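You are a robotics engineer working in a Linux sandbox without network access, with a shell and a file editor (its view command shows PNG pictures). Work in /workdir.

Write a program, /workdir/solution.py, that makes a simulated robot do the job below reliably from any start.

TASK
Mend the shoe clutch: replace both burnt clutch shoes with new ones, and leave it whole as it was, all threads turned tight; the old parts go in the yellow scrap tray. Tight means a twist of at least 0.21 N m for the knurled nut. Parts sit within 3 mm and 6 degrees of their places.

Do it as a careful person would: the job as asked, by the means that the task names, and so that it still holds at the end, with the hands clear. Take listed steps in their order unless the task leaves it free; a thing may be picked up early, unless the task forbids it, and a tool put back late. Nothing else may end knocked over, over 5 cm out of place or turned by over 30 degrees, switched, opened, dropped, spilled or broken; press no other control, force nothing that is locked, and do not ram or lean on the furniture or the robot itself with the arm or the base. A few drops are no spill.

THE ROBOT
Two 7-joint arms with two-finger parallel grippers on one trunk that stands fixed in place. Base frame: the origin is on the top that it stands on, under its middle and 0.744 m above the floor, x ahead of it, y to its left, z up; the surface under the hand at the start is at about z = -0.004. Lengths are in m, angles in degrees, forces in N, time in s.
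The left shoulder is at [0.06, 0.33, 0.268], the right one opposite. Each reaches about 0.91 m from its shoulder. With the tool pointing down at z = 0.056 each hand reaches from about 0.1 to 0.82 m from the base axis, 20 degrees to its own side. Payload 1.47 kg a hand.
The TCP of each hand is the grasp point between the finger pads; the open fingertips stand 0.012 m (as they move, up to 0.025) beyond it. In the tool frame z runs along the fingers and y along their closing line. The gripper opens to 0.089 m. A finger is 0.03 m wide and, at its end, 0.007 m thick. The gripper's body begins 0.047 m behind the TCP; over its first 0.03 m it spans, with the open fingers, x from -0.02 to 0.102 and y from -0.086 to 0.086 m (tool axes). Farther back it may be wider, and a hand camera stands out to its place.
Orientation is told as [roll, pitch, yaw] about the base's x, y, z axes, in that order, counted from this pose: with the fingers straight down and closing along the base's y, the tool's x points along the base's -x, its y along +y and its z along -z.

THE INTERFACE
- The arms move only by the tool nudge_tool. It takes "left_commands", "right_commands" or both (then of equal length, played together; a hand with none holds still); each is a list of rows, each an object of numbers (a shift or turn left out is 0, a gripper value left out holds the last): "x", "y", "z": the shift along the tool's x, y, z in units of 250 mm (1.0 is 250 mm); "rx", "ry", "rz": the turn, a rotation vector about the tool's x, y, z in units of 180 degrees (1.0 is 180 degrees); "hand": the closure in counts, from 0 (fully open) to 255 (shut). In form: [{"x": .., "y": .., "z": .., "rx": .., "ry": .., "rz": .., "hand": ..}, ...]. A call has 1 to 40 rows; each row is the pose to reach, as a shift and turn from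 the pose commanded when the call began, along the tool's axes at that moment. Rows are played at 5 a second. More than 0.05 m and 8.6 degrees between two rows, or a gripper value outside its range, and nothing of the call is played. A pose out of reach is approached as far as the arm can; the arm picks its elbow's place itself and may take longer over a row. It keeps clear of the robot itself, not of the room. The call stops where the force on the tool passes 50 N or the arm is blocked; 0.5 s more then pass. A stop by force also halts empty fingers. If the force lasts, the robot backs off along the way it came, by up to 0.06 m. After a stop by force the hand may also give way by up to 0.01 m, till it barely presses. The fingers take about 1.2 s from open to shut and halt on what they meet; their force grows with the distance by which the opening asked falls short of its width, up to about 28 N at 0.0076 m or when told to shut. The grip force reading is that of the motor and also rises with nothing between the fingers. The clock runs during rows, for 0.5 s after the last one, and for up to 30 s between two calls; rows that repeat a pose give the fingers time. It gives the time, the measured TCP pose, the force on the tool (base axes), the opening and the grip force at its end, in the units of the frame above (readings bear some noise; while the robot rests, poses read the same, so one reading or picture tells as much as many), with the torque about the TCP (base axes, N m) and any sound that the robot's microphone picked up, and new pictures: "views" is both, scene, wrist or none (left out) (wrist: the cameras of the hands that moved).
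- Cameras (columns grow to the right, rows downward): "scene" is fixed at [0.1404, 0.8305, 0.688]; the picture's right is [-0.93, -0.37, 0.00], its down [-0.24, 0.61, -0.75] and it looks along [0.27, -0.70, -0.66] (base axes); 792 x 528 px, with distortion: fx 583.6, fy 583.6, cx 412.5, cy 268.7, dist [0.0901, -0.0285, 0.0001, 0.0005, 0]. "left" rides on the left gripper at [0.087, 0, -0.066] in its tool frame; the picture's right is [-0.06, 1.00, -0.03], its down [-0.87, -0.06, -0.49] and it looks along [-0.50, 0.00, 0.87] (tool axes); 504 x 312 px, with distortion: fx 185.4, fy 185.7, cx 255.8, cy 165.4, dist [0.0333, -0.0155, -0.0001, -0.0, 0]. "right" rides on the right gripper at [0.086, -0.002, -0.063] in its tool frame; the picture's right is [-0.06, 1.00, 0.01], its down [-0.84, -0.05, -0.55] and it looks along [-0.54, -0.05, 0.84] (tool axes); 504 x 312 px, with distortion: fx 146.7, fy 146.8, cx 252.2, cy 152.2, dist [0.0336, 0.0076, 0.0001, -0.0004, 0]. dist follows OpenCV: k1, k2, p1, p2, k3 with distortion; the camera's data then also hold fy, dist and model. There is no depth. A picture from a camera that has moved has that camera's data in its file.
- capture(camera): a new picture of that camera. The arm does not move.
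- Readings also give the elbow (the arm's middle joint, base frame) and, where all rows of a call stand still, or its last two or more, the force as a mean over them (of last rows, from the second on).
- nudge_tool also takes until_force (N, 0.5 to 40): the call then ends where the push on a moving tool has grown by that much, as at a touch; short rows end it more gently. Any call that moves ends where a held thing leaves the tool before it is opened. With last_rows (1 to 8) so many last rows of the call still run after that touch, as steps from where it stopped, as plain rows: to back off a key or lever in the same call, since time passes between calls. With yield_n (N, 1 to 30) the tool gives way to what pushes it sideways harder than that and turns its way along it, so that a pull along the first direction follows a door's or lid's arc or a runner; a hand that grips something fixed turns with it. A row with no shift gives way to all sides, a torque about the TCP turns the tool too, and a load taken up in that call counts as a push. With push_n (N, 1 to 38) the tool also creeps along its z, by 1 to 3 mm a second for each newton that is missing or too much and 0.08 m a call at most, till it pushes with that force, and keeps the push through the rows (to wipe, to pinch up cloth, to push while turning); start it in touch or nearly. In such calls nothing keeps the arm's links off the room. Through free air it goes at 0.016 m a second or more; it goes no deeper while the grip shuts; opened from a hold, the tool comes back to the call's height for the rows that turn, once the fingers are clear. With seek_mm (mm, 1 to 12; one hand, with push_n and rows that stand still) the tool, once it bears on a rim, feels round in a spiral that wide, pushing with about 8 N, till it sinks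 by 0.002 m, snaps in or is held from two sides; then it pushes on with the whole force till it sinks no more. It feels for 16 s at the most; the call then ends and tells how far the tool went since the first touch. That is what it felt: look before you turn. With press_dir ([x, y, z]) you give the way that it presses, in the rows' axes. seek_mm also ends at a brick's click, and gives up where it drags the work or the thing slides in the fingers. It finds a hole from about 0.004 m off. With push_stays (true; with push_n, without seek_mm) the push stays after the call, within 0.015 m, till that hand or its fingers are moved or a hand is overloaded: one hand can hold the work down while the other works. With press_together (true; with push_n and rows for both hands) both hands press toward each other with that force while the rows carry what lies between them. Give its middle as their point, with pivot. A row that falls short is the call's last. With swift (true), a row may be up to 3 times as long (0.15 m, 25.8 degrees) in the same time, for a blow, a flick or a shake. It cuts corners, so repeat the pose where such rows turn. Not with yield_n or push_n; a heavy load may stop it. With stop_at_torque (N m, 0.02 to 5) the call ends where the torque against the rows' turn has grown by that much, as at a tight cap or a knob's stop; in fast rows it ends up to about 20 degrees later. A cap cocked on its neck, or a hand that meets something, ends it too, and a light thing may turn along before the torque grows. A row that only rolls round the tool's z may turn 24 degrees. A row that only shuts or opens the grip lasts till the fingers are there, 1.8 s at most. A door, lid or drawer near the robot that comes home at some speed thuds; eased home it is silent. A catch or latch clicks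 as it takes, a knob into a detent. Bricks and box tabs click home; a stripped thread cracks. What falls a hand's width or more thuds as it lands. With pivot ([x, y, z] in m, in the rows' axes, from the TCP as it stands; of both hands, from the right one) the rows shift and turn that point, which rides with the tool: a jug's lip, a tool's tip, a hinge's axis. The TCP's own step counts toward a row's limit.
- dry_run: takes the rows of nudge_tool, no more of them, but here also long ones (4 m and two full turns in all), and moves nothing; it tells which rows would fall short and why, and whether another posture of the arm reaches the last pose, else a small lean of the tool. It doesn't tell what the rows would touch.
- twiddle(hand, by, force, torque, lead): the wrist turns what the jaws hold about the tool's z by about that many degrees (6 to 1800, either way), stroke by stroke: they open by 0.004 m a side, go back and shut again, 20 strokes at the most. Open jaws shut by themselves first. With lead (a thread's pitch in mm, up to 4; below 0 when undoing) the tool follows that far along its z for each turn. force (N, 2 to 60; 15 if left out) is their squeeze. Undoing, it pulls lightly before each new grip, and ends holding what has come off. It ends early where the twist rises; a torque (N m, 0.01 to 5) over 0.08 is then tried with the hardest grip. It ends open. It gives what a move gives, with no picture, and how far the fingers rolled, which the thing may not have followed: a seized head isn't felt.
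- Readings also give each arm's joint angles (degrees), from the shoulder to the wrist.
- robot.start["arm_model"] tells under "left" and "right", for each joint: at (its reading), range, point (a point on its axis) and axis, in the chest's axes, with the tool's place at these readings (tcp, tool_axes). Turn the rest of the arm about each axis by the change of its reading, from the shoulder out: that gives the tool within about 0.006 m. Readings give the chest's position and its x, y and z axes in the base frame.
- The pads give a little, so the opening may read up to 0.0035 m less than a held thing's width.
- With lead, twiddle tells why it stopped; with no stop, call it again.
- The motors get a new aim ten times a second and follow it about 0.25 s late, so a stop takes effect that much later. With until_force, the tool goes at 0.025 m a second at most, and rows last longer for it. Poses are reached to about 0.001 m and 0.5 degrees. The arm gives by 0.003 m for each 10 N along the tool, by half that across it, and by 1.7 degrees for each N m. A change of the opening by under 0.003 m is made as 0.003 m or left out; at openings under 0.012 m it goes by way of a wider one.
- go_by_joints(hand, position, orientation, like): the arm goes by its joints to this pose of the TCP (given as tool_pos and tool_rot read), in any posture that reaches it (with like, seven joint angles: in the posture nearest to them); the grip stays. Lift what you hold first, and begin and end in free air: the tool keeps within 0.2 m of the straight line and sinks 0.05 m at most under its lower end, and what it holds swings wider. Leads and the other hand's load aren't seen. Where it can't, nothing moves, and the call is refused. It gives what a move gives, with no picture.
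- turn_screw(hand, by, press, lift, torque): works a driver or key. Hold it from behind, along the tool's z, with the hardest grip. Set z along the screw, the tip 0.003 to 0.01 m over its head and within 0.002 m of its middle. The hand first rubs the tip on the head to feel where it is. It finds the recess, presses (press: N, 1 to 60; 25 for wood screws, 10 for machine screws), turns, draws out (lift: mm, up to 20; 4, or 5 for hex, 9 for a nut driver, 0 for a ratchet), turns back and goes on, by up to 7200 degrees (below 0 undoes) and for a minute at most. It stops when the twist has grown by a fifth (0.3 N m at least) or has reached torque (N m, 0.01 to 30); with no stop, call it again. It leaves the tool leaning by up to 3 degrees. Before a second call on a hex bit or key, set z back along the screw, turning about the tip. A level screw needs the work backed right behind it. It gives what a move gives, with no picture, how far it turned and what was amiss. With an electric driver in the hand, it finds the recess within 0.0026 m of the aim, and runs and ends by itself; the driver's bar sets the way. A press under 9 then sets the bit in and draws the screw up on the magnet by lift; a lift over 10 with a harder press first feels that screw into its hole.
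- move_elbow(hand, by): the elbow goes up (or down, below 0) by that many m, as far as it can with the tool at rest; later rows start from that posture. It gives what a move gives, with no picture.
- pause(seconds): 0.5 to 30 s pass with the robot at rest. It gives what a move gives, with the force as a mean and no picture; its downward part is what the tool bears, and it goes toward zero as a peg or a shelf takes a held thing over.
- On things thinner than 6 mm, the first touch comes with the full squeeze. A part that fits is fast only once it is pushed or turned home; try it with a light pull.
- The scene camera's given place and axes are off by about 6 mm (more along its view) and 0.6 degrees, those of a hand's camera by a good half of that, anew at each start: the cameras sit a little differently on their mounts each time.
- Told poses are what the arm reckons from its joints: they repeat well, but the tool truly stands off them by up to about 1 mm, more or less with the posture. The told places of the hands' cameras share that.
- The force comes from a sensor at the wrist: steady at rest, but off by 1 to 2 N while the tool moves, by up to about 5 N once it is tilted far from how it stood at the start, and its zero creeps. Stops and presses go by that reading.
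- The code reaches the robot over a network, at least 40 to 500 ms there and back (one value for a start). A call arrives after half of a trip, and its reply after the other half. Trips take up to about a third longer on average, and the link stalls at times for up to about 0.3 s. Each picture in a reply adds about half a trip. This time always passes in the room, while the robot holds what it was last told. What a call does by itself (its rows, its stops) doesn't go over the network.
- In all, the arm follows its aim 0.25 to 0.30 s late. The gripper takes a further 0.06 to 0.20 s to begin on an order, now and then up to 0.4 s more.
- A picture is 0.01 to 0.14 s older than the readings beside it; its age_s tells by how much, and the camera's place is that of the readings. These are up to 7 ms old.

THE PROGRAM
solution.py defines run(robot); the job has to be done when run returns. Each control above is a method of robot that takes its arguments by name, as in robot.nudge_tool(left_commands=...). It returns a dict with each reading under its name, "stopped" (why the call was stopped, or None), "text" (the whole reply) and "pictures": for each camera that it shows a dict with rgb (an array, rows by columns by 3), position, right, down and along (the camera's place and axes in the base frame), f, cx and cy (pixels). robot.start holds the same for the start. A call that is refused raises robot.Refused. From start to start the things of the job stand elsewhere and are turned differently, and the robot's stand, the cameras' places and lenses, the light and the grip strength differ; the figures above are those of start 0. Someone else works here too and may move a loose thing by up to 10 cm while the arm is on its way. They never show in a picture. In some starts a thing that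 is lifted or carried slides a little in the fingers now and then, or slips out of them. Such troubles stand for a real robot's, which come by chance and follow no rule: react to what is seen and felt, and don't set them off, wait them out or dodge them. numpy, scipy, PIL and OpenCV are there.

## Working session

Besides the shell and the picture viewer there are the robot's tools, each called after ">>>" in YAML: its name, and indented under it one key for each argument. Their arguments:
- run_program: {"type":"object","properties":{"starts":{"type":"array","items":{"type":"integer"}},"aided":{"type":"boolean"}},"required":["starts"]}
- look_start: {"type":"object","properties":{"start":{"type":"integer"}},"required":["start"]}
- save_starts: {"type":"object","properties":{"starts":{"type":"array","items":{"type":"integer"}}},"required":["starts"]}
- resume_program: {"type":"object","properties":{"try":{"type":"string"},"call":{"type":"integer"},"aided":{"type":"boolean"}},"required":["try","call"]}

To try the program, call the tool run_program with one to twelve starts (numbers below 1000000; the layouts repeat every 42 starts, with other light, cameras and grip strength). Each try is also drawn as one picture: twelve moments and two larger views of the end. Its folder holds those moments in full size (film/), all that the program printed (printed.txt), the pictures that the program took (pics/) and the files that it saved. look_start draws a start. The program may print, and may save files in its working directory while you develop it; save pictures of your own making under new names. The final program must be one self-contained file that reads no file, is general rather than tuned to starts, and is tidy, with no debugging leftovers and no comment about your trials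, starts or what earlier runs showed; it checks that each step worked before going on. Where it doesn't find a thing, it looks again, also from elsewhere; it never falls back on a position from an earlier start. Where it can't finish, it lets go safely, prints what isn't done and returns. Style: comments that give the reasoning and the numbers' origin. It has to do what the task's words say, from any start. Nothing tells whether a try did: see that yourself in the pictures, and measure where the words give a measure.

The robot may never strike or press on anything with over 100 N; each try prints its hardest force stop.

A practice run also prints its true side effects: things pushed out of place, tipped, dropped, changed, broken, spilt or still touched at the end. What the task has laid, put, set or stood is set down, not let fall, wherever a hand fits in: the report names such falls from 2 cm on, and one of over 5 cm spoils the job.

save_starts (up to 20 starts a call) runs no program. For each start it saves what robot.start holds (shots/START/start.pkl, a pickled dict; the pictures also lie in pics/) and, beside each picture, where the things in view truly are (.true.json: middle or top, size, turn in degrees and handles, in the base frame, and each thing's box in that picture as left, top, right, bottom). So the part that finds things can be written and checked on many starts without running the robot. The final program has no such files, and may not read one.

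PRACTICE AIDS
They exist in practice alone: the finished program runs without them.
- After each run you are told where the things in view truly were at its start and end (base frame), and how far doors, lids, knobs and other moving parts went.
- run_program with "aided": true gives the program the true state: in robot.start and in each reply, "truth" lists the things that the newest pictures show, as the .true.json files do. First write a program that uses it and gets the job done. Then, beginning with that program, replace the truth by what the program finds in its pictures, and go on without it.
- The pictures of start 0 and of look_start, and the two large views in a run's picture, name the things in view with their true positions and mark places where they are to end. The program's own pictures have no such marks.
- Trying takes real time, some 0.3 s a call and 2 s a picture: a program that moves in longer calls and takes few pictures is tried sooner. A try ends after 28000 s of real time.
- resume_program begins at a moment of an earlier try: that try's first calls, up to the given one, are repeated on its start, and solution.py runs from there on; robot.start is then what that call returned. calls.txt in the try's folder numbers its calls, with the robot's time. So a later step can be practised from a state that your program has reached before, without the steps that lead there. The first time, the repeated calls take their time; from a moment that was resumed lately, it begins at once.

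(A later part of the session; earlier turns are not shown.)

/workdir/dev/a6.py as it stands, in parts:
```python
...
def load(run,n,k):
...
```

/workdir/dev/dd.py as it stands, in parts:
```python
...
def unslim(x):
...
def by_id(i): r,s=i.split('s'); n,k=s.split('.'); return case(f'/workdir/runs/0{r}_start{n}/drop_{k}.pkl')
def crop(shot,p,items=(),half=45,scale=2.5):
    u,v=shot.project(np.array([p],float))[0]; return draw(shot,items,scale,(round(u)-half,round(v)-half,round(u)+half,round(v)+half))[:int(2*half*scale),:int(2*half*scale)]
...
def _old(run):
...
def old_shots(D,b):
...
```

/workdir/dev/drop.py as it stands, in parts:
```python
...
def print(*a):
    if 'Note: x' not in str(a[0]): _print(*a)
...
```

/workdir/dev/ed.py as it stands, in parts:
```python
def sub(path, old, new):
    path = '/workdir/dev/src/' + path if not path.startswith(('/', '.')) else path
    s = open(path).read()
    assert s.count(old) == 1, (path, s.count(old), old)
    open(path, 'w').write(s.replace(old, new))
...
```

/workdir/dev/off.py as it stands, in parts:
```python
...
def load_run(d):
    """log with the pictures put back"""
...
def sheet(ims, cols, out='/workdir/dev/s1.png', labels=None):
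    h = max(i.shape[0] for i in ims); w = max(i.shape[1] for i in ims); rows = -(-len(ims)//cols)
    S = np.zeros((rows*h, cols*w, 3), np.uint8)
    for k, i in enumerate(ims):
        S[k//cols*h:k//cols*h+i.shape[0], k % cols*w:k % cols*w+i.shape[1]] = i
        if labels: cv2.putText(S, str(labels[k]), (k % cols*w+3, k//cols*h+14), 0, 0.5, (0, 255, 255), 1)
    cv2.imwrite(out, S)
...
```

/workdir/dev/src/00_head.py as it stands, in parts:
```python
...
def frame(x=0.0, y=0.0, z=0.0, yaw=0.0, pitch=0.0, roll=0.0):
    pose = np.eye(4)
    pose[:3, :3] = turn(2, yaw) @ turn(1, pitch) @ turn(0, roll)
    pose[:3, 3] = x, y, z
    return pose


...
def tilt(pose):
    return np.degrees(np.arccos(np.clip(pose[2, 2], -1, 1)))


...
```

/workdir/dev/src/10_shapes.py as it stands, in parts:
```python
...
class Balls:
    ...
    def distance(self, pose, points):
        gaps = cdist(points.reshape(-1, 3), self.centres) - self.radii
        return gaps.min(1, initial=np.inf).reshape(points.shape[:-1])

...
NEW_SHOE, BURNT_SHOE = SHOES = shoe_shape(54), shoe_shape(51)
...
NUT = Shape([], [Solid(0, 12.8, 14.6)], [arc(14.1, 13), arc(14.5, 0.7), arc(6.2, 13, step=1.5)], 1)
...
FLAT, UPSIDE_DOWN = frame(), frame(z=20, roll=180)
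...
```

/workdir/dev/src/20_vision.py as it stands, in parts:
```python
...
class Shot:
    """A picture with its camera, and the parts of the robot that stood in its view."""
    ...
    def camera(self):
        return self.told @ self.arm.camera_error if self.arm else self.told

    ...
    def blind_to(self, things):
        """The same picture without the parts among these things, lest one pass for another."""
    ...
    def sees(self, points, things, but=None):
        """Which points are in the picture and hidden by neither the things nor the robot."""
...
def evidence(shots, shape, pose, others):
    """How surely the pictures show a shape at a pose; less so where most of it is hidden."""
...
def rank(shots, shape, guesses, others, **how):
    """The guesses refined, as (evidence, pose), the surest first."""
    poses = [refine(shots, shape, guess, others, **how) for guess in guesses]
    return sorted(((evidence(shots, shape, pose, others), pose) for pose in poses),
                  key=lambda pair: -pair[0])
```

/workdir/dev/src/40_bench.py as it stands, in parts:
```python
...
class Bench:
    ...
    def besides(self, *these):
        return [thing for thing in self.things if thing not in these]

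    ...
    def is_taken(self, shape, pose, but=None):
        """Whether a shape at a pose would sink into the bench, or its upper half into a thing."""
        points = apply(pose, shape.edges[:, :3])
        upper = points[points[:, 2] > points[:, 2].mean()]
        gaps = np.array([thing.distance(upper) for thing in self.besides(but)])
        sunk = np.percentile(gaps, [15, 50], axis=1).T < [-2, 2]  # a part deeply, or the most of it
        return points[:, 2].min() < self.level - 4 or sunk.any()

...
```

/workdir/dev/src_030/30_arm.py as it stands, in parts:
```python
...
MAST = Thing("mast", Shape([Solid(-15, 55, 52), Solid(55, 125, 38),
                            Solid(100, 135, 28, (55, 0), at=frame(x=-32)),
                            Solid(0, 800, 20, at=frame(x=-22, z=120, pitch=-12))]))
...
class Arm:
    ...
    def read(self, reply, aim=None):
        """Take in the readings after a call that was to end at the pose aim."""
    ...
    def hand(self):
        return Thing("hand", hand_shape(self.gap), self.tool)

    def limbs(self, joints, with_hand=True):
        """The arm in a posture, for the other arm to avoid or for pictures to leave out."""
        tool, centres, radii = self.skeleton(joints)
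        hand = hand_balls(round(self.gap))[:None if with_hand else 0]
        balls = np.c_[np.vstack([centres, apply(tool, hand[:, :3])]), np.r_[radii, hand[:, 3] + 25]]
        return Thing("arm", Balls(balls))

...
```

```bash
cd /workdir && cat dev/dd.py dev/e9.py dev/drop.py dev/ed.py; cat dev/e8.py
```

```text
"""the recorded searches as an offline set"""
from off import *
def unslim(x):
    d,ce,parts,gap=x
    P=[]
    for n,p,b in parts:
        if b is not None: P.append(Thing(n,Balls(np.c_[b[0],b[1]])))
        elif n=='mast': P.append(MAST)
        elif n=='hand': P.append(Thing(n,hand_shape(gap),p))
        else: P.append(Thing(n,Shape([Solid(-15,323,COLUMN),Solid(-15,3,half=(88,66),at=frame(x=-15))]),p))
    cam=told_camera(d); h=min([p for p in P if p.name=='hand'],key=lambda p:norm(p.pose[:3,3]-cam[:3,3]))
    arm=type('A',(),dict(camera_error=ce,hand=staticmethod(lambda:h)))
    return Shot(d,P,arm)
def mid(t):
    e=t.shape.edges[:,:3]; return apply(t.pose,np.array([[0,0,e[:,2].max()/2]]))[0]
def case(f):
    D=pickle.load(open(f,'rb')); b=Repair.__new__(Repair); b.things=[]; b.level=D['level']; b.sought=[]; b.failed=[]; b.arms=[]; b.clutter=None
    for nm,s,p,se,me in D['known']:
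        t=b.add(nm,globals()[s],p,seated=se)
        if me: T_=t
        if nm in('base','tray','hub'): setattr(b,nm,t)
    tr={}
    for t in D['truth']:
        if 'centre' in t: tr[(t['name'],round(t['centre'][0],2),round(t['centre'][1],2))]=t
    D['tr']=list(tr.values()); D['shots']=[unslim(x) for x in D['rounds'][0][0]]; D['more']=[unslim(x) for x in D['extra']]; D['args']=D['rounds'][0][1]
    key=T_.name.split()[-1]
    same=[t for t in D['tr'] if key in t['name'] and ('burnt' in t['name'])==('burnt' in T_.name)]
    D['loose']=[t for t in same if all(norm(np.array(t['centre'])*1000-mid(o))>17 for o in b.besides(T_) if o.shape is T_.shape or (o.shape in SHOES and T_.shape in SHOES))]
    D['id']=f.split('/')[-2].replace('_start','s')[1:]+'.'+f[-6:-4]
    return b,T_,D
FILES=sorted(glob.glob('/workdir/runs/02[6-9]_*/drop_*.pkl'))+sorted(glob.glob('/workdir/runs/03*/drop_*.pkl'))
def by_id(i): r,s=i.split('s'); n,k=s.split('.'); return case(f'/workdir/runs/0{r}_start{n}/drop_{k}.pkl')
def crop(shot,p,items=(),half=45,scale=2.5):
    u,v=shot.project(np.array([p],float))[0]; return draw(shot,items,scale,(round(u)-half,round(v)-half,round(u)+half,round(v)+half))[:int(2*half*scale),:int(2*half*scale)]
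def true_pose(x,shape,shots,level):
    c=np.array(x['centre'])*1000; G=[]
    if x['tilt']<3: G=[frame(*c,x['yaw'])@frame(z=-10)]
    else:
        for a in range(0,360,15):
            R=change([0,0,0,*polar(x['tilt'],a)[:2],0])
            for y in (range(0,360,15) if x['tilt']<178 else [0]):
                P=frame(*c)@R@frame(yaw=y)@frame(z=-10)
                if 80<x['tilt']<100 and abs(P[2,0])<.9: continue
                G.append(P)
        sc=sum(s.agreement(shape.edges,G,1.5) for s in shots); G=[G[i] for i in np.argsort(-sc)[:12]]
    return rank(shots,shape,G,[],spread=(1,1,1,3,3,6) if x['tilt']>=3 else (1,1,.5,.02,.02,1),widths=(2.5,1.5))[0]
def shoe_cases(make=False):
    if make:
        out=[];seen={}
        for f in FILES:
            b,t,D=case(f)
            if t.shape not in SHOES: continue
            shoes=[x for x in D['tr'] if 'shoe' in x['name'] and x['centre'][2]>-.1]; P=None
            for x in D['loose']:
                c=np.array(x['centre'])*1000; k=(f.split('/')[-2],)+tuple((c/25).round())
                if seen.get(k,0)>1 or norm(c[:2]-D['args'][0][:2,3])>170: continue
                seen[k]=seen.get(k,0)+1
                P=P or [('burnt' in y['name'],true_pose(y,SHOES['burnt' in y['name']],D['shots']+D['more'],b.level)[1]) for y in shoes]
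                out.append((f,P,shoes.index(x)))
        pickle.dump(out,open('shoes.pkl','wb'))
    for f,P,i in pickle.load(open('/workdir/dev/shoes.pkl','rb')):
        b,t,D=case(f); b.things=[o for o in b.things if o.shape not in SHOES]
        S=[b.add('burnt shoe' if k else 'new shoe',SHOES[k],p,seated=bool(apart(p,b.base.pose)<40 and tilt(p)<2)) for k,p in P]
        yield b,S[i],D
@functools.lru_cache(maxsize=1)
def _old(run):
    R=Replay(run); b=Repair(R)
    L=R.L; F=Fake(L[0][2]); arms={s:Arm(F,s) for s in ('left','right')}; out=[]; tr={}
    for n,kw,r in L:
        if not isinstance(r,dict): continue
        if n=='nudge_tool' and 'until_force' in kw: break
        for a in arms.values():
            if a.side+'_tool_pos' in r: a.read(r)
        for c,p in r['pictures'].items():
            if c!='scene': out.append(Shot(p,[MAST]+[x for a in arms.values() for x in (a.column,a.limbs(a.joints,a.side!=c),a.hand())],arms[c]))
        for t in r.get('truth') or []:
            if 'centre' in t: tr[(t['name'],round(t['centre'][0],2),round(t['centre'][1],2))]=t
    sh={'relined clutch shoe':NEW_SHOE,'clutch drum':DRUM,'knurled nut':NUT}
    return arms,out,[Thing(t['name'],sh[t['name']],T(t)) for t in tr.values() if t['name'] in sh and (t['centre'][2]<.02 or 'shoe' not in t['name'])]
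def old_shots(D,b):
    r,s=D['id'].split('s'); arms,out,mov=_old(f"0{r}_start{s.split('.')[0]}")
    for f in glob.glob(f"/workdir/runs/0{r}_start{s.split('.')[0]}/drop_*.pkl"):
        if all((a.camera_error!=np.eye(4)).any() for a in arms.values()): break
        E=pickle.load(open(f,'rb'))
        for x in [y for rr in E['rounds'] for y in rr[0]]+E['extra']:
            for s_ in out:
                if s_.data['f']==x[0]['f']: s_.arm.camera_error=x[1]
    return out,mov
"""crops round the true place of the sought thing"""
from dd import *
ims=[];lab=[]
for i in sys.argv[1:]:
    b,t,D=by_id(i); x=D['loose'][0]; c=np.array(x['centre'])*1000
    S=[unslim(y) for r in D['rounds'] for y in r[0]]; S=[s for s in S if s.sees(c[None]+[0,0,8],b.besides(t))[0]]
    S.sort(key=lambda s:norm(s.camera[:3,3]-c)); print(i,x['centre'],x['yaw'],x['tilt'],'from slip %.0f'%norm(c[:2]-D['args'][0][:2,3]),[round(norm(s.camera[:3,3]-c)) for s in S])
    S=(S[:3]+S[-3:])[:6]
    ims+=[crop(s,c,half=25,scale=4) for s in S]+[np.zeros((9,9,3),np.uint8)]*(6-len(S)); lab+=[i]+['']*5
sheet(ims,6,labels=lab)
# ---- practice only: drop parts on purpose, to try the recovery ----
import pickle as _pk
_SH = {v: k for k, v in list(globals().items()) if isinstance(v, Shape)}
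class _Drops: rng = None; due = None; count = 0; shots = []
_bring = Handler.bring
def _dropping(s, hold, targets):
    arm, thing, rng = hold.arm, hold.arm.held, _Drops.rng
    if _Drops.due is thing:
        _Drops.due = None; lean = thing.shape in LIES
        for _ in range(40):
            r = rng.uniform(*RADII[lean]); z = rng.uniform(40, 100) if r > 115 else 125
            p = s.base.pose @ frame(*polar(r, rng.uniform(0, 360), z), rng.uniform(0, 360), lean * rng.choice([-1, 1]) * rng.uniform(*PITCHES), lean * rng.uniform(-10, 10))
            c = s.room(arm, 88, (thing.shape, arm.in_hand)).choose([(0, [p @ inv(arm.in_hand)])], arm.joints)
            if c and c.cost < 150 and s.travel(arm, c.postures):
                arm.held = None; arm.jaws(hold.grip.opening); note('DROPPED', thing.name, r, z, tilt(p))
                raise Slip('x')
    return _bring(s, hold, targets)
Handler.bring = _dropping
_likeliest = Bench.likeliest
def _lk(s, shots, thing, *a):
    _Drops.shots.append((shots, a)); r = _likeliest(s, shots, thing, *a)
    note('likeliest', thing.name, a[1], float(r[0]), *((r[1][:3, 3], 'tilt %.0f' % tilt(r[1])) if r[1] is not None else ())); return r
Bench.likeliest = _lk
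_find = Bench.find_again
def _fa(s, thing):
    _Drops.shots = mine = []; t0 = _time.process_time()
    known = [(t.name, _SH.get(t.shape), t.pose, t.seated, t is thing) for t in s.things if t.shape in _SH]
    ok = _find(s, thing); cpu = _time.process_time() - t0; truth = list(REC.truth)
    def slim(x): return dict(x.data), x.arm.camera_error, [(p.name, p.pose, (p.shape.centres, p.shape.radii) if isinstance(p.shape, Balls) else None) for p in x.robot_parts], x.arm.gap
    _pk.dump(dict(known=known, level=s.level, rounds=[([slim(x) for x in sh], a) for sh, a in mine], extra=[], truth=truth, found=thing.pose, ok=ok), open('drop_%02d.pkl' % _Drops.count, 'wb'))
    note('FOUND', _Drops.count, thing.name, ok, len(mine), 'z %.0f tilt %.0f xz %.1f cpu %.0f' % (thing.pose[2, 3] - s.level, tilt(thing.pose), thing.pose[2, 0], cpu), *_truth_of(thing, truth)); _Drops.count += 1
    return ok
Bench.find_again = _fa
_print = print
def print(*a):
    if 'Note: x' not in str(a[0]): _print(*a)
def _trial(s, thing):
    if getattr(thing, 'lost', 0): return
    _Drops.due = thing; t = REC.now; note('TRIAL', thing.name)
    try:
        s.move(thing, lambda: s.free_spots(thing)); note('DONE', thing.name, '%.0f s' % (REC.now - t), *_truth_of(thing))
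    except Trouble as e:
        note('FAILED', e, *_truth_of(thing)); thing.lost = 1; s.clear_hands(); s.failed, s.sought = [], []
def _steps(s):
    _Drops.rng = np.random.default_rng(int(1e4 * abs(s.robot.start['left_tool_pos'][0] * 7 + s.robot.start['right_tool_pos'][1])) + SALT)
    def trials():
        for _ in range(ROUNDS):
            for thing in (s.nut, *s.spares): _trial(s, thing)
    return [('a', s.prepare), ('b', s.undo_nut), ('c', trials), ('d', lambda: getattr(s.nut, 'lost', 0) or s.do_up_nut())]
Repair.steps = _steps
SALT, ROUNDS, PITCHES, RADII = 1, 2, (45, 72), ((0, 150), (110, 190))
def sub(path, old, new):
    path = '/workdir/dev/src/' + path if not path.startswith(('/', '.')) else path
    s = open(path).read()
    assert s.count(old) == 1, (path, s.count(old), old)
    open(path, 'w').write(s.replace(old, new))
def between(path, a, b, new):
    path = '/workdir/dev/src/' + path if not path.startswith(('/', '.')) else path
    s = open(path).read()
    i = s.index(a); j = s.index(b, i) if b else len(s)
    open(path, 'w').write(s[:i] + new + s[j:])
from dd import *
ims=[];lab=[]
for b,t,D in shoe_cases():
    if D['id'] in sys.argv[1:]:
        old,mov=old_shots(D,b); b.evidence_then=functools.partial(evidence,[s.blind_to(mov+[b.tray]) for s in old],others=mov+[x for x in b.things if x.name in("base","leaflet","tray")])
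        sc,p=b.likeliest(D['shots'],t,D['args'][0],150,1.5); print(D['id'],sc,b.evidence_then(t.shape,p),p[:3,3],tilt(p))
        m=mid(Thing('',t.shape,p))
        for s in D['shots']+D['more'][:1]:
            ims+= [crop(s,m,half=50,scale=2.4), crop(s,m,[(t.shape,p,(0,0,255),b.besides(t))],half=50,scale=2.4)]; lab+=[D['id'],'']
sheet(ims,6,labels=lab)
```

```bash
cd /workdir/dev && python3 - <<'P'
from ed import *
sub('10_shapes.py','gaps.min(1, initial=np.inf)','gaps.min(1, initial=1e6)')
P
cd /workdir && dev/build.sh dev/rec.py && cd dev && head -30 off.py && cat > e10.py <<'P'
"""nut cases: evidence at the true pose in each round"""
from dd import *
def nut_true(x,shots):
    c=np.array(x['centre'])*1000
    G=[frame(*c,a,pitch=x['tilt'])@frame(z=-6.4) for a in range(0,360,10)]
    sc=[evidence(shots,NUT,g,[]) for g in G]
    return rank(shots,NUT,[G[i] for i in np.argsort(sc)[-4:]],[],spread=(1.5,1.5,1,2,2,5),widths=(2.5,1.5))[0]
if __name__=='__main__':
  ims=[];lab=[]
  for i in sys.argv[1:]:
    b,t,D=by_id(i); x=D['loose'][0]; c=np.array(x['centre'])*1000
    R=[[unslim(y) for y in r[0]] for r in D['rounds']]
    S=[s for r in R for s in r if s.sees(c[None]+[0,0,8],b.besides(t))[0]]; S.sort(key=lambda s:norm(s.camera[:3,3]-c))
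    sc,p=nut_true(x,S[:4]); print(i,c,x['tilt'],'%.2f'%sc,'taken',b.is_taken(NUT,p,t))
    for r,(_,a) in zip(R,D['rounds']):
        print('   reach',a[1],'off %.0f'%norm(c[:2]-a[0][:2,3]),[(round(norm(s.camera[:3,3]-c)),round(float(evidence([s],NUT,p,b.besides(t))),2),round(float(evidence([s.blind_to(b.besides(t))],NUT,p,b.besides(t))),2)) for s in r])
    for s in S[:3]: ims+=[crop(s,c,half=20,scale=5),crop(s,c,[(NUT,p,(0,0,255),[])],half=20,scale=5)]; lab+=[i,'']
  sheet(ims,6,labels=lab)
P
OMP_NUM_THREADS=1 python3 e10.py 31s0.00 31s1.05 31s5.00 31s9.13
```

```text
2164 lines
"""offline helpers: load the source parts, logs and pictures"""
import glob, json, pickle, os, sys, cv2, numpy as np
np.set_printoptions(precision=2, suppress=True, linewidth=170)
for _p in sorted(glob.glob('/workdir/dev/src/*.py')): exec(compile(open(_p).read(), _p, 'exec'))
def T(t): return frame(t['centre'][0]*1000, t['centre'][1]*1000, t['foot_top_z'][0]*1000, t['yaw'])
class Fake:
    class Refused(Exception): pass
    def __init__(s, start): s.start = start
def start_of(n): return pickle.load(open(f'/workdir/shots/{n}/start.pkl', 'rb'))
def truth_of(n):
    out = {}
    for f in glob.glob(f'/workdir/shots/{n}/pics/*.true.json'):
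        j = json.load(open(f)); j = j if isinstance(j, list) else j.get('things', j)
        for t in j:
            if 'centre' in t: out[(t['name'], round(t['centre'][0], 2), round(t['centre'][1], 2))] = t
    return list(out.values())
def load_run(d):
    """log with the pictures put back"""
    L = pickle.load(open(f'{d}/log.pkl', 'rb'))
    files = {c: sorted(glob.glob(f'{d}/pics/*_{c}.png'), key=lambda f: int(os.path.basename(f).split('_')[0])) for c in ('left', 'right', 'scene')}
    for name, kw, r in L:
        if isinstance(r, dict):
            for c, p in r['pictures'].items():
                f = files[c].pop(0); p['rgb'] = cv2.imread(f)[..., ::-1].copy(); p['file'] = f
    return L
def draw(shot, items, scale=2, box=None, hide=True):
    im = cv2.resize(np.ascontiguousarray(np.asarray(shot.data['rgb'])[..., ::-1]), None, fx=scale, fy=scale, interpolation=cv2.INTER_CUBIC)
    for shape, pose, col, *o in items:
        e = shot.edges(shape, pose, o[0] if o else [])[0] if hide else shape.edges
        for u, v in shot.project(apply(pose, e[:, :3])):
31s0.00 [289. -32.  22.] 0 0.70 taken False
   reach 150 off 11 [(260, 0.64, 0.38), (260, 0.7, 0.21)]
   reach 30 off 117 [(249, 0.78, 0.46), (266, 0.67, 0.26)]
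   reach 300 off 11 [(359, 0.59, 0.23), (353, 0.56, 0.16)]
   reach 30 off 135 [(256, 0.46, 0.32), (276, 0.69, 0.26)]
   reach 650 off 134 [(558, 0.64, 0.22), (586, 0.0, 0.0), (515, 0.64, 0.14), (425, 0.57, 0.21), (463, 0.7, 0.13)]
   reach 30 off 293 [(387, 0.77, 0.49), (291, 0.0, 0.0)]
31s1.05 [131. 282.  11.] 90 0.51 taken False
   reach 150 off 246 [(361, 0.56, 0.56), (388, 0.34, 0.34)]
   reach 30 off 225 [(330, 0.27, 0.27), (334, 0.63, 0.63)]
   reach 300 off 246 [(444, 0.44, 0.44), (459, 0.24, 0.24)]
   reach 30 off 80 [(345, 0.0, 0.0), (314, 0.58, 0.58)]
31s5.00 [428. 146.   7.] 90 0.46 taken False
   reach 150 off 56 [(271, 0.35, 0.35), (292, 0.22, 0.22)]
   reach 30 off 105 [(260, 0.42, 0.42), (257, 0.54, 0.54)]
   reach 300 off 56 [(369, 0.37, 0.37), (372, 0.33, 0.33)]
   reach 30 off 5 [(236, 0.38, 0.38), (236, 0.47, 0.47)]
   reach 650 off 138 [(438, 0.16, 0.16), (513, 0.0, 0.0), (582, 0.27, 0.27), (541, 0.46, 0.46), (459, 0.45, 0.45)]
   reach 30 off 108 [(253, 0.44, 0.44), (268, 0.54, 0.54)]
31s9.13 [ 599. -204.    6.] 90 0.69 taken False
   reach 150 off 581 [(631, 0.0, 0.0), (653, 0.0, 0.0)]
   reach 30 off 366 [(421, 0.0, 0.0), (594, 0.42, 0.42)]
   reach 300 off 581 [(701, 0.7, 0.7), (672, 0.0, 0.0)]
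   reach 30 off 602 [(632, 0.0, 0.0), (659, 0.0, 0.0)]
```

View /workdir/dev/s1.png

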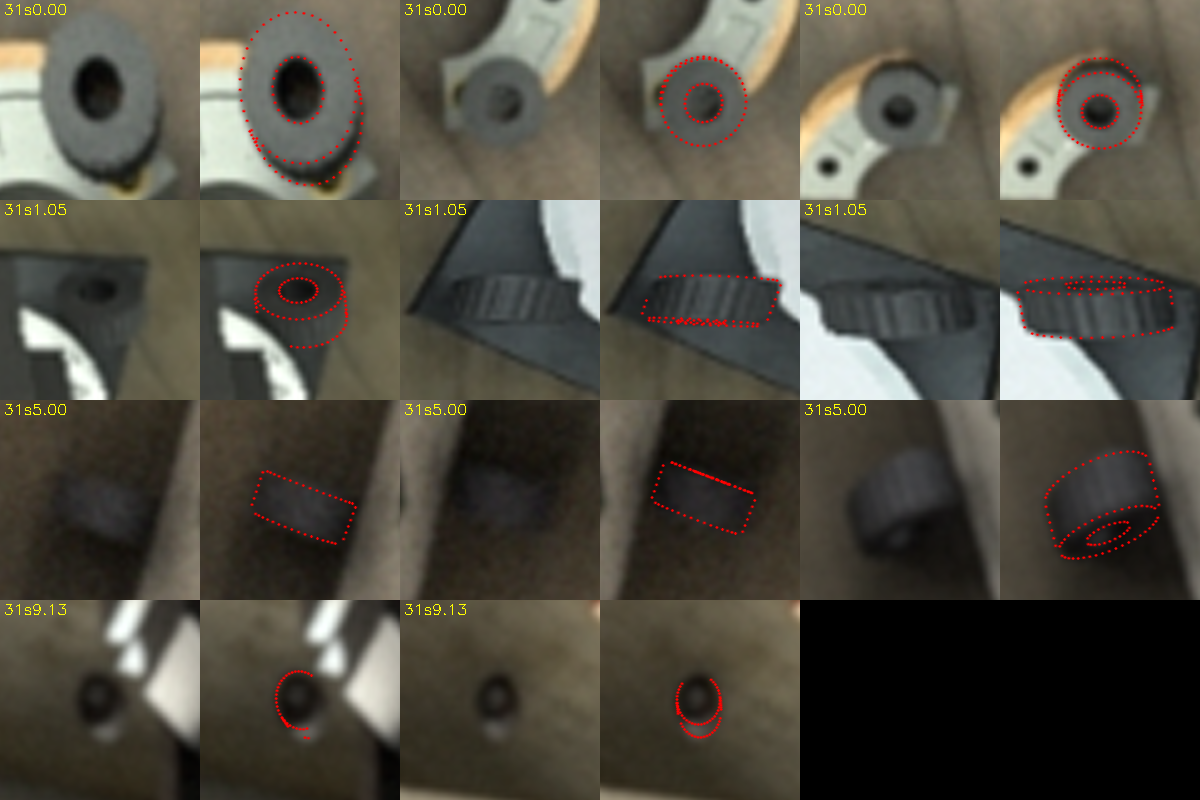

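```bash
cd /workdir/dev && cat e1.py && cat rec.py && grep -h -E "likeliest|FOUND|DONE|FAILED|TRIAL" ../runs/031_start{2,3}/notes.txt | cut -c1-150 | head -70
```

```text
from dd import *
import time
make=len(sys.argv)>1 and sys.argv[1]=='make'
n=ok=0
k=0
for b,t,D in shoe_cases():
    k+=1
    if k%2!=int(sys.argv[1]): continue
    old,mov=old_shots(D,b); b.evidence_then=functools.partial(evidence,[s.blind_to(mov+[b.tray]) for s in old],others=mov+[x for x in b.things if x.name in("base","leaflet","tray")])
    true=t.pose; t.pose=D['args'][0]; t0=time.time()
    sc,p=b.likeliest(D["shots"],t,D["args"][0],150,1.5)
    d=norm(mid(Thing('',t.shape,p))-mid(Thing('',t.shape,true))) if p is not None else 999; a=norm(difference(true,p)[3:]) if p is not None else 999
    good=d<4 and a<10; n+=1; ok+=good
    ev=evidence([s.blind_to_shoes(b.besides(t)) for s in D['shots']] if hasattr(Shot,'blind_to_shoes') else [s.blind_to(b.besides(t)) for s in D['shots']],t.shape,true,b.besides(t))
    print(D['id'],t.name[:3],'r %.0f z %.0f tilt %.0f xz %.1f yz %.1f'%(apart(true,b.base.pose),mid(Thing('',t.shape,true))[2]-b.level,tilt(true),true[2,0],true[2,1]),'off %.0f'%apart(true,D['args'][0]),'evtrue %.2f | score %.2f d %.0f a %.0f'%(ev,sc,d,a),'' if good else 'BAD','%.0fs'%(time.time()-t0),flush=True)
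print(ok,n)


# ---- practice only: record every call for replay ----
import pickle as _pickle, time as _time, traceback as _tb
_NOTES = []
def note(*a):
    _NOTES.append('[%d] t=%s ' % (len(REC.log) - 1, REC.now) + ' '.join(np.array2string(x, precision=2, suppress_small=True, max_line_width=200) if isinstance(x, np.ndarray) else '%.2f' % x if isinstance(x, float) else str(x) for x in a))
class _Rec:
    def __init__(s, robot):
        s._r = robot; s.start = robot.start; s.Refused = robot.Refused; s.truth = {}; s.now = 0
        s.log = [('start', {}, s._slim(robot.start))]
    def _slim(s, r):
        r = dict(r); s.now = r.get('time_s', s.now)
        r['pictures'] = {k: {a: b for a, b in p.items() if a != 'rgb'} for k, p in (r.get('pictures') or {}).items()}
        if r.get('truth'): s.truth = r['truth']
        return r
    def __getattr__(s, name):
        f = getattr(s._r, name)
        def call(**kw):
            try: r = f(**kw)
            except s.Refused as e:
                s.log.append((name, kw, str(e))); note('REFUSED', name, e); raise
            s.log.append((name, kw, s._slim(r)))
            odd = [l for l in r['text'].split('\n') if not l.startswith(('left_', 'right_', 'chest', 'time_s', 'taken', 'pictures')) and 'joints allow' not in l and 'by as much as was asked' not in l]
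            if odd and name not in ('dry_run', 'capture'): note(name, ' | '.join(odd)[:260])
            return r
        return call
_run = run
def run(robot):
    global REC
    REC = _Rec(robot); t = _time.process_time()
    try: _run(REC)
    except Exception: note(_tb.format_exc()); print(_tb.format_exc()[-400:])
    finally:
        note('cpu %.0f s' % (_time.process_time() - t))
        _pickle.dump(REC.log, open('log.pkl', 'wb')); open('notes.txt', 'w').write('\n'.join(_NOTES) + '\n')
def _spy(cls, name, tell):
    f = getattr(cls, name)
    def g(self, *a, **k):
        pre = tell(self, None, None, *a, **k); r = f(self, *a, **k); tell(self, pre, [r], *a, **k); return r
    setattr(cls, name, g)
def _t_realign(s, pre, r, shots):
    if r is None: return s.base.pose
    note('realign', shots[0].arm.side, (s.base.pose - pre)[:3, 3], heading(s.base.pose) - heading(pre), '->', s.base.pose[:3, 3])
def _t_inhand(s, pre, r, shot):
    a = shot.arm
    if r is None: return a.in_hand
    note('in hand', a.held.name, difference(np.eye(4), a.in_hand @ inv(pre)), 'ev', float(evidence([shot], a.held.shape, a.held.pose, s.besides(a.held))), 'gap', a.gap, *_truth_of(a.held))
def _t_track(s, pre, r, shots, thing, *a, **k):
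    if r is None: return thing.pose
    note('track', thing.name, r[0], difference(pre, thing.pose)[[0, 1, 2, 5]], 'ev', float(evidence(shots, thing.shape, thing.pose, s.besides(thing))), *_truth_of(thing))
def _t_play(s, pre, r, rows, gap=None, **k):
    if r is not None: note('  play', s.side, len(rows), np.asarray(rows[-1], float), gap, k, '-> z', s.tool[2, 3], 'gap', s.gap, 'F', s.force, 'T', float(s.twist), 'j7', s.joints[6], 'STOP' if s.stopped else '')
def _t_lower(s, pre, r, arm, target, *a, **k):
    if r is not None: note('lower', arm.held.name, r[0], difference(target, arm.held.pose), *_truth_of(arm.held))
def _t_reach(s, pre, r, hold, thing):
    note('REACH' if r is None else 'reached %s' % r[0], thing.name, hold.arm.side, 'cost', float(hold.cost), thing.pose[:3, 3])
def _t_bring(s, pre, r, hold, targets):
    if r is not None: note('BROUGHT', r[0].pose[:3, 3], heading(r[0].pose), 'tilt', tilt(r[0].pose)) if r[0] is not None else note('NOT brought')
for _c, _n, _t in ((Bench, 'realign', _t_realign), (Handler, 'measure_in_hand', _t_inhand), (Bench, 'track', _t_track), (Arm, 'play', _t_play), (Handler, 'lower', _t_lower), (Handler, 'reach', _t_reach), (Handler, 'bring', _t_bring)): _spy(_c, _n, _t)
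def _truth_of(thing, truth=None):
    best = None; e = thing.shape.edges[:, :3]; mid = apply(thing.pose, np.array([[0, 0, e[:, 2].max() / 2]]))[0]; foot = apply(thing.pose, e)[:, 2].min() if tilt(thing.pose) > 3 else thing.pose[2, 3]
    for t in truth or REC.truth or []:
        if 'centre' in t and thing.name.split()[-1] in t['name'] and ('burnt' in t['name']) == ('burnt' in thing.name):
            c = np.array(t['centre']) * 1000; d = norm(c - mid)
            if best is None or d < best[0]: best = d, np.r_[c[:2] - mid[:2], t['foot_top_z'][0] * 1000 - foot], wrap(t['yaw'] - heading(thing.pose), min(thing.shape.period, 30)), t['tilt']
    return best and ('| true-est', best[1], 'yaw %.1f tilt %.0f' % best[2:]) or ()
[110] t=252.7 TRIAL nut
[151] t=307.1 likeliest nut 150 0.71 [295.79  88.22  -4.93] tilt 0
[151] t=307.1 FOUND 0 nut True 1 z 0 tilt 0 xz -0.0 cpu 5 | true-est [ 0.21 -0.22  0.93] yaw 0.0 tilt 0
[164] t=335.8 DONE nut 83 s | true-est [ 0.16 -0.27  0.73] yaw 0.0 tilt 0
[164] t=335.8 TRIAL new shoe
[184] t=381.9 likeliest new shoe 150 0.93 [145.61  29.77  15.03] tilt 180
[184] t=381.9 FOUND 1 new shoe True 1 z 20 tilt 180 xz -0.0 cpu 21 | true-est [0.39 0.23 0.97] yaw 0.5 tilt 180
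[224] t=490.4 likeliest new shoe 150 0.88 [196.45  19.99  14.07] tilt 90
[224] t=490.4 FOUND 2 new shoe True 1 z 19 tilt 90 xz 1.0 cpu 23 | true-est [ 0.08  0.42 -0.08] yaw -3.3 tilt 90
[249] t=552.9 DONE new shoe 217 s | true-est [0.71 1.02 0.73] yaw 0.0 tilt 180
[249] t=552.9 TRIAL new shoe
[263] t=581.8 likeliest new shoe 150 0.94 [247.09   7.74  15.08] tilt 180
[263] t=581.8 FOUND 3 new shoe True 1 z 20 tilt 180 xz -0.0 cpu 20 | true-est [-0.09  0.26  0.93] yaw -0.5 tilt 180
[300] t=679.0 likeliest new shoe 150 0.93 [370.39  38.15  -4.88] tilt 0
[300] t=679.0 FOUND 4 new shoe True 1 z 0 tilt 0 xz -0.0 cpu 24 | true-est [-0.39 -0.15  0.88] yaw -0.1 tilt 0
[313] t=727.2 DONE new shoe 174 s | true-est [-1.29  0.37  0.73] yaw 0.0 tilt 0
[313] t=727.2 TRIAL nut
[328] t=758.1 likeliest nut 150 0.77 [323.76  44.15  -4.94] tilt 0
[328] t=758.1 FOUND 5 nut True 1 z 0 tilt 0 xz 0.0 cpu 7 | true-est [-0.76  0.85  0.94] yaw 0.0 tilt 180
[341] t=787.8 DONE nut 61 s | true-est [0.13 0.18 0.73] yaw 0.0 tilt 180
[341] t=787.8 TRIAL new shoe
[356] t=819.0 likeliest new shoe 150 0.82 [333.53  48.25  -4.93] tilt 0
[360] t=850.6 likeliest nut 150 0.69 [306.58  78.08  -4.96] tilt 0
[360] t=850.6 FOUND 6 nut True 1 z -0 tilt 0 xz 0.0 cpu 7 | true-est [25.42  6.92  0.96] yaw 0.0 tilt 180
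[360] t=850.6 FOUND 7 new shoe True 1 z 0 tilt 0 xz -0.0 cpu 33 | true-est [45.25 45.88 68.93] yaw -8.4 tilt 109
[376] t=890.5 DONE new shoe 103 s | true-est [27.23 69.66 68.73] yaw -1.1 tilt 109
[376] t=890.5 TRIAL new shoe
[397] t=934.2 likeliest new shoe 150 0.85 [ 69.54 112.69  -4.98] tilt 0
[397] t=934.2 FOUND 8 new shoe True 1 z -0 tilt 0 xz 0.0 cpu 24 | true-est [139.46 -84.69   0.98] yaw -9.9 tilt 0
[415] t=995.5 DONE new shoe 105 s | true-est [87.48 77.42 34.73] yaw 8.2 tilt 0
[105] t=236.6 TRIAL nut
[129] t=276.2 likeliest nut 150 0.76 [317.69 212.51  -9.53] tilt 0
[129] t=276.2 FOUND 0 nut True 1 z -0 tilt 0 xz 0.0 cpu 6 | true-est [ 0.31 -0.51 -0.47] yaw 0.0 tilt 180
[144] t=312.6 DONE nut 76 s | true-est [ 0.46 -0.82 -0.36] yaw 0.0 tilt 180
[144] t=312.6 TRIAL new shoe
[166] t=359.4 likeliest new shoe 150 0.69 [416.94 224.9   -9.69] tilt 0
[174] t=397.4 likeliest new shoe 30 0.83 [415.61 224.24  -9.45] tilt 0
[174] t=397.4 FOUND 1 new shoe True 2 z 0 tilt 0 xz 0.0 cpu 29 | true-est [-164.61   66.76   -0.55] yaw -14.7 tilt 0
[190] t=435.9 DONE new shoe 123 s | true-est [-10.94  -2.17  -0.36] yaw 12.7 tilt 0
[190] t=435.9 TRIAL new shoe
[211] t=483.6 likeliest new shoe 150 0.66 [327.04  59.55   8.54] tilt 90
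[211] t=483.6 FOUND 2 new shoe True 1 z 18 tilt 90 xz -1.0 cpu 22 | true-est [-152.64  148.74   34.45] yaw 9.0 tilt 0
[230] t=546.9 likeliest new shoe 150 0.80 [159.05 -37.22  10.42] tilt 180
[230] t=546.9 FOUND 3 new shoe True 1 z 20 tilt 180 xz 0.0 cpu 13 | true-est [-38.05 142.22  -0.42] yaw -14.8 tilt 0
[277] t=712.9 likeliest new shoe 150 0.93 [-28.08 147.59  -9.56] tilt 0
[277] t=712.9 FOUND 4 new shoe True 1 z -0 tilt 0 xz 0.0 cpu 13 | true-est [149.08 -42.59  -0.44] yaw 7.5 tilt 0
[291] t=759.7 DONE new shoe 324 s | true-est [-149.62  118.55   -0.36] yaw 12.6 tilt 0
[291] t=759.7 TRIAL nut
[307] t=794.0 likeliest nut 150 0.81 [158.72  -1.8   -9.49] tilt 0
[307] t=794.0 FOUND 5 nut True 1 z -0 tilt 0 xz 0.0 cpu 5 | true-est [ 0.28 -0.2  -0.51] yaw -0.0 tilt 0
[320] t=824.1 DONE nut 64 s | true-est [ 0.33 -0.35 -0.36] yaw 0.0 tilt 0
[320] t=824.1 TRIAL new shoe
[339] t=864.6 likeliest new shoe 150 0.79 [183.05  40.94  -9.63] tilt 0
[339] t=864.6 FOUND 6 new shoe True 1 z -0 tilt 0 xz 0.0 cpu 19 | true-est [-0.05 -0.94 -0.37] yaw -0.3 tilt 0
[374] t=959.4 DONE new shoe 135 s | true-est [ 0.51 -0.06 -0.36] yaw 0.0 tilt 0
[374] t=959.4 TRIAL new shoe
[397] t=1002.4 likeliest new shoe 150 0.87 [124.91  42.     8.57] tilt 90
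[397] t=1002.4 FOUND 7 new shoe True 1 z 18 tilt 90 xz -1.0 cpu 20 | true-est [-0.29  0.73 -4.57] yaw -2.6 tilt 90
[419] t=1068.0 likeliest new shoe 150 0.89 [161.6   -7.08  10.35] tilt 180
[419] t=1068.0 FOUND 8 new shoe True 1 z 20 tilt 180 xz 0.0 cpu 20 | true-est [-0.6  -0.92 -0.35] yaw 0.0 tilt 180
[474] t=1259.2 likeliest new shoe 150 0.92 [317.52 456.5   -9.4 ] tilt 0
[474] t=1259.2 FOUND 9 new shoe True 1 z 0 tilt 0 xz -0.0 cpu 14 | true-est [ 0.48  0.5  -0.6 ] yaw 0.5 tilt 0
[488] t=1301.9 DONE new shoe 343 s | true-est [ 0.79  0.19 -0.36] yaw -0.3 tilt 0
```

```bash
cd /workdir/dev && cat tr.py pv.py; python3 - <<'P'
import pickle
L=pickle.load(open('../runs/031_start2/log.pkl','rb'))
for i in (351,353,356,358,360,364,376):
    n,kw,r=L[i]
    print(i,n,[(t['name'][:7],[round(x*1000) for x in t['centre']],t['tilt']) for t in (r.get('truth') or []) if 'centre' in t and ('relined' in t['name'] or 'nut' in t['name'])] if isinstance(r,dict) else r)
P
python3 pv.py 031_start2 350-376
```

```text
"""usage: tr.py RUN NAME FROM TO : the true places of a thing over these calls"""
import pickle,sys
L=pickle.load(open(f'/workdir/runs/{sys.argv[1]}/log.pkl','rb')); last=None
for i in range(int(sys.argv[3]),min(int(sys.argv[4])+1,len(L))):
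    r=L[i][2]
    if isinstance(r,dict):
        s=[(t['centre'],t['foot_top_z'],t['yaw'],t['tilt']) for t in r.get('truth') or [] if sys.argv[2] in t['name'] and 'centre' in t]
        if s!=last: print(i,L[i][0],r.get('time_s'),s,[l for l in r['text'].split('\n') if 'sound' in l or 'heard' in l])
        last=s
"""usage: pv.py RUN CALL... : sheet of the pictures of these calls -> dev/s1.png"""
import sys
exec(open('/workdir/dev/off.py').read())
L = load_run('/workdir/runs/' + sys.argv[1])
want = []
for a in sys.argv[2:]:
    if '-' in a: lo, hi = map(int, a.split('-')); want += range(lo, hi + 1)
    else: want.append(int(a))
ims, labels = [], []
for i in want:
    if i < len(L) and isinstance(L[i][2], dict):
        for c, p in L[i][2]['pictures'].items():
            im = p['rgb'][..., ::-1]
            if c == 'scene': im = cv2.resize(im, (468, 312))
            ims.append(np.ascontiguousarray(im)); labels.append(f'{i} {c}')
sheet(ims, min(3, len(ims)), labels=labels); print(labels)
351 nudge_tool []
353 go_by_joints []
356 capture []
358 capture []
360 capture []
364 capture []
376 capture []
['354 left', '356 left', '358 left', '360 left', '364 right', '371 right', '376 right']
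```

View /workdir/dev/s1.png

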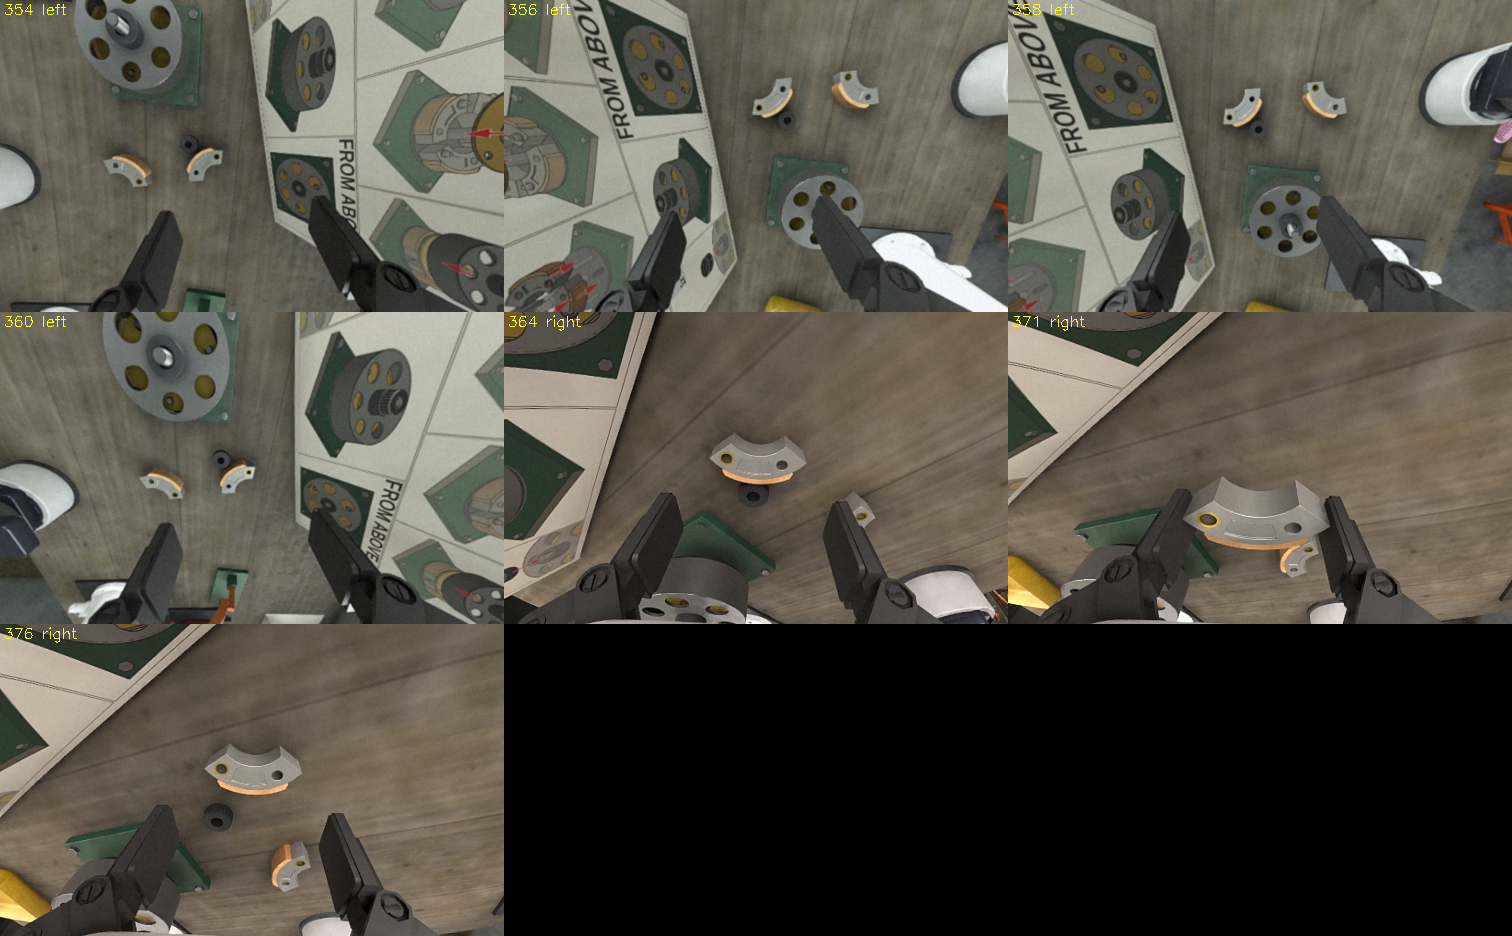

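```bash
cd /workdir/dev && cat > e11.py <<'P'
"""how well do close pictures tell a shoe's faces apart?"""
from dd import *
out=[]
for s in (0,1,2,3,5,7,9,12):
    run=f'031_start{s}'; old_shots(dict(id=f'31s{s}.00'),None); arms,_,_=_old(run)
    L=load_run('/workdir/runs/'+run)
    for i,(n,kw,r) in enumerate(L):
        if not isinstance(r,dict): continue
        for a in arms.values():
            if a.side+'_tool_pos' in r: a.read(r)
        for c,p in r['pictures'].items():
            if c=='scene' or arms[c].tool[2,3]>110: continue
            shot=Shot(p,[MAST]+[x for a in arms.values() for x in (a.column,a.limbs(a.joints,a.side!=c),a.hand())],arms[c])
            for t in r.get('truth') or []:
                if 'relined' in t['name'] and t['centre'][2]<.02 and t['tilt'] in (0,180) and norm(np.array(t['centre'][:2])*1000-arms[c].tool[:2,3])<50:
                    cc=np.array(t['centre'])*1000
                    G=[frame(*cc,t['yaw']+y)@frame(z=-10)@(UPSIDE_DOWN if t['tilt'] else FLAT) for y in ((0,180) if t['tilt'] else (0,))]
                    e,P=rank([shot],NEW_SHOE,G,[])[0]; e2,P2=rank([shot],NEW_SHOE,[P@UPSIDE_DOWN],[])[0]
                    e3=evidence([shot],NEW_SHOE,P@UPSIDE_DOWN,[]); e4=evidence([shot],NEW_SHOE,P2@UPSIDE_DOWN,[])
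                    out.append((s,i,t['tilt'],round(180-tilt(arms[c].tool)),e,e-e2,e-e3,e4-e2))
out=np.array(out); print(len(out)); print(out[np.argsort(out[:,5])[:14]]); print(np.percentile(out[:,4:],[5,50,95],axis=0)); print(out[(out[:,0]==2)&(abs(out[:,1]-249)<5)])
P
OMP_NUM_THREADS=1 python3 e11.py
```

```text
Traceback (most recent call last):
  File "/workdir/dev/e11.py", line 5, in <module>
    run=f'031_start{s}'; old_shots(dict(id=f'31s{s}.00'),None); arms,_,_=_old(run)
                                                                         ^^^^
NameError: name '_old' is not defined. Did you mean: 'Hold'?
```

```bash
cd /workdir/dev && sed -i 's/^from dd import \*/from dd import *\nfrom dd import _old/' e11.py && OMP_NUM_THREADS=1 python3 e11.py
```

```text
127
[[   0.    731.      0.      0.      0.65    0.07    0.07    0.07]
 [   9.    343.    180.     27.      0.74    0.08    0.09    0.09]
 [   7.   1097.    180.     27.      0.78    0.09    0.1     0.08]
 [   7.   1078.    180.     27.      0.77    0.09    0.1     0.08]
 [  12.    395.    180.     27.      0.81    0.09    0.1     0.1 ]
 [   5.    310.    180.     27.      0.72    0.1     0.1     0.1 ]
 [   5.    461.    180.     27.      0.67    0.11    0.11    0.11]
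 [   2.    187.    180.     27.      0.8     0.11    0.12    0.11]
 [   0.    955.    180.     27.      0.83    0.12    0.13    0.12]
 [   2.    268.    180.     27.      0.77    0.12    0.12    0.12]
 [   7.    232.    180.      0.      0.67    0.12    0.12    0.12]
 [   3.    437.    180.     27.      0.83    0.13    0.13    0.13]
 [  12.    294.    180.     27.      0.83    0.13    0.13    0.13]
 [   5.    233.    180.     27.      0.74    0.13    0.14    0.14]]
[[0.74 0.11 0.11 0.11]
 [0.83 0.18 0.18 0.18]
 [0.9  0.2  0.2  0.2 ]]
[[  2.   249.   180.    27.     0.88   0.15   0.15   0.15]
 [  2.   251.     0.     0.     0.84   0.19   0.19   0.19]]
```

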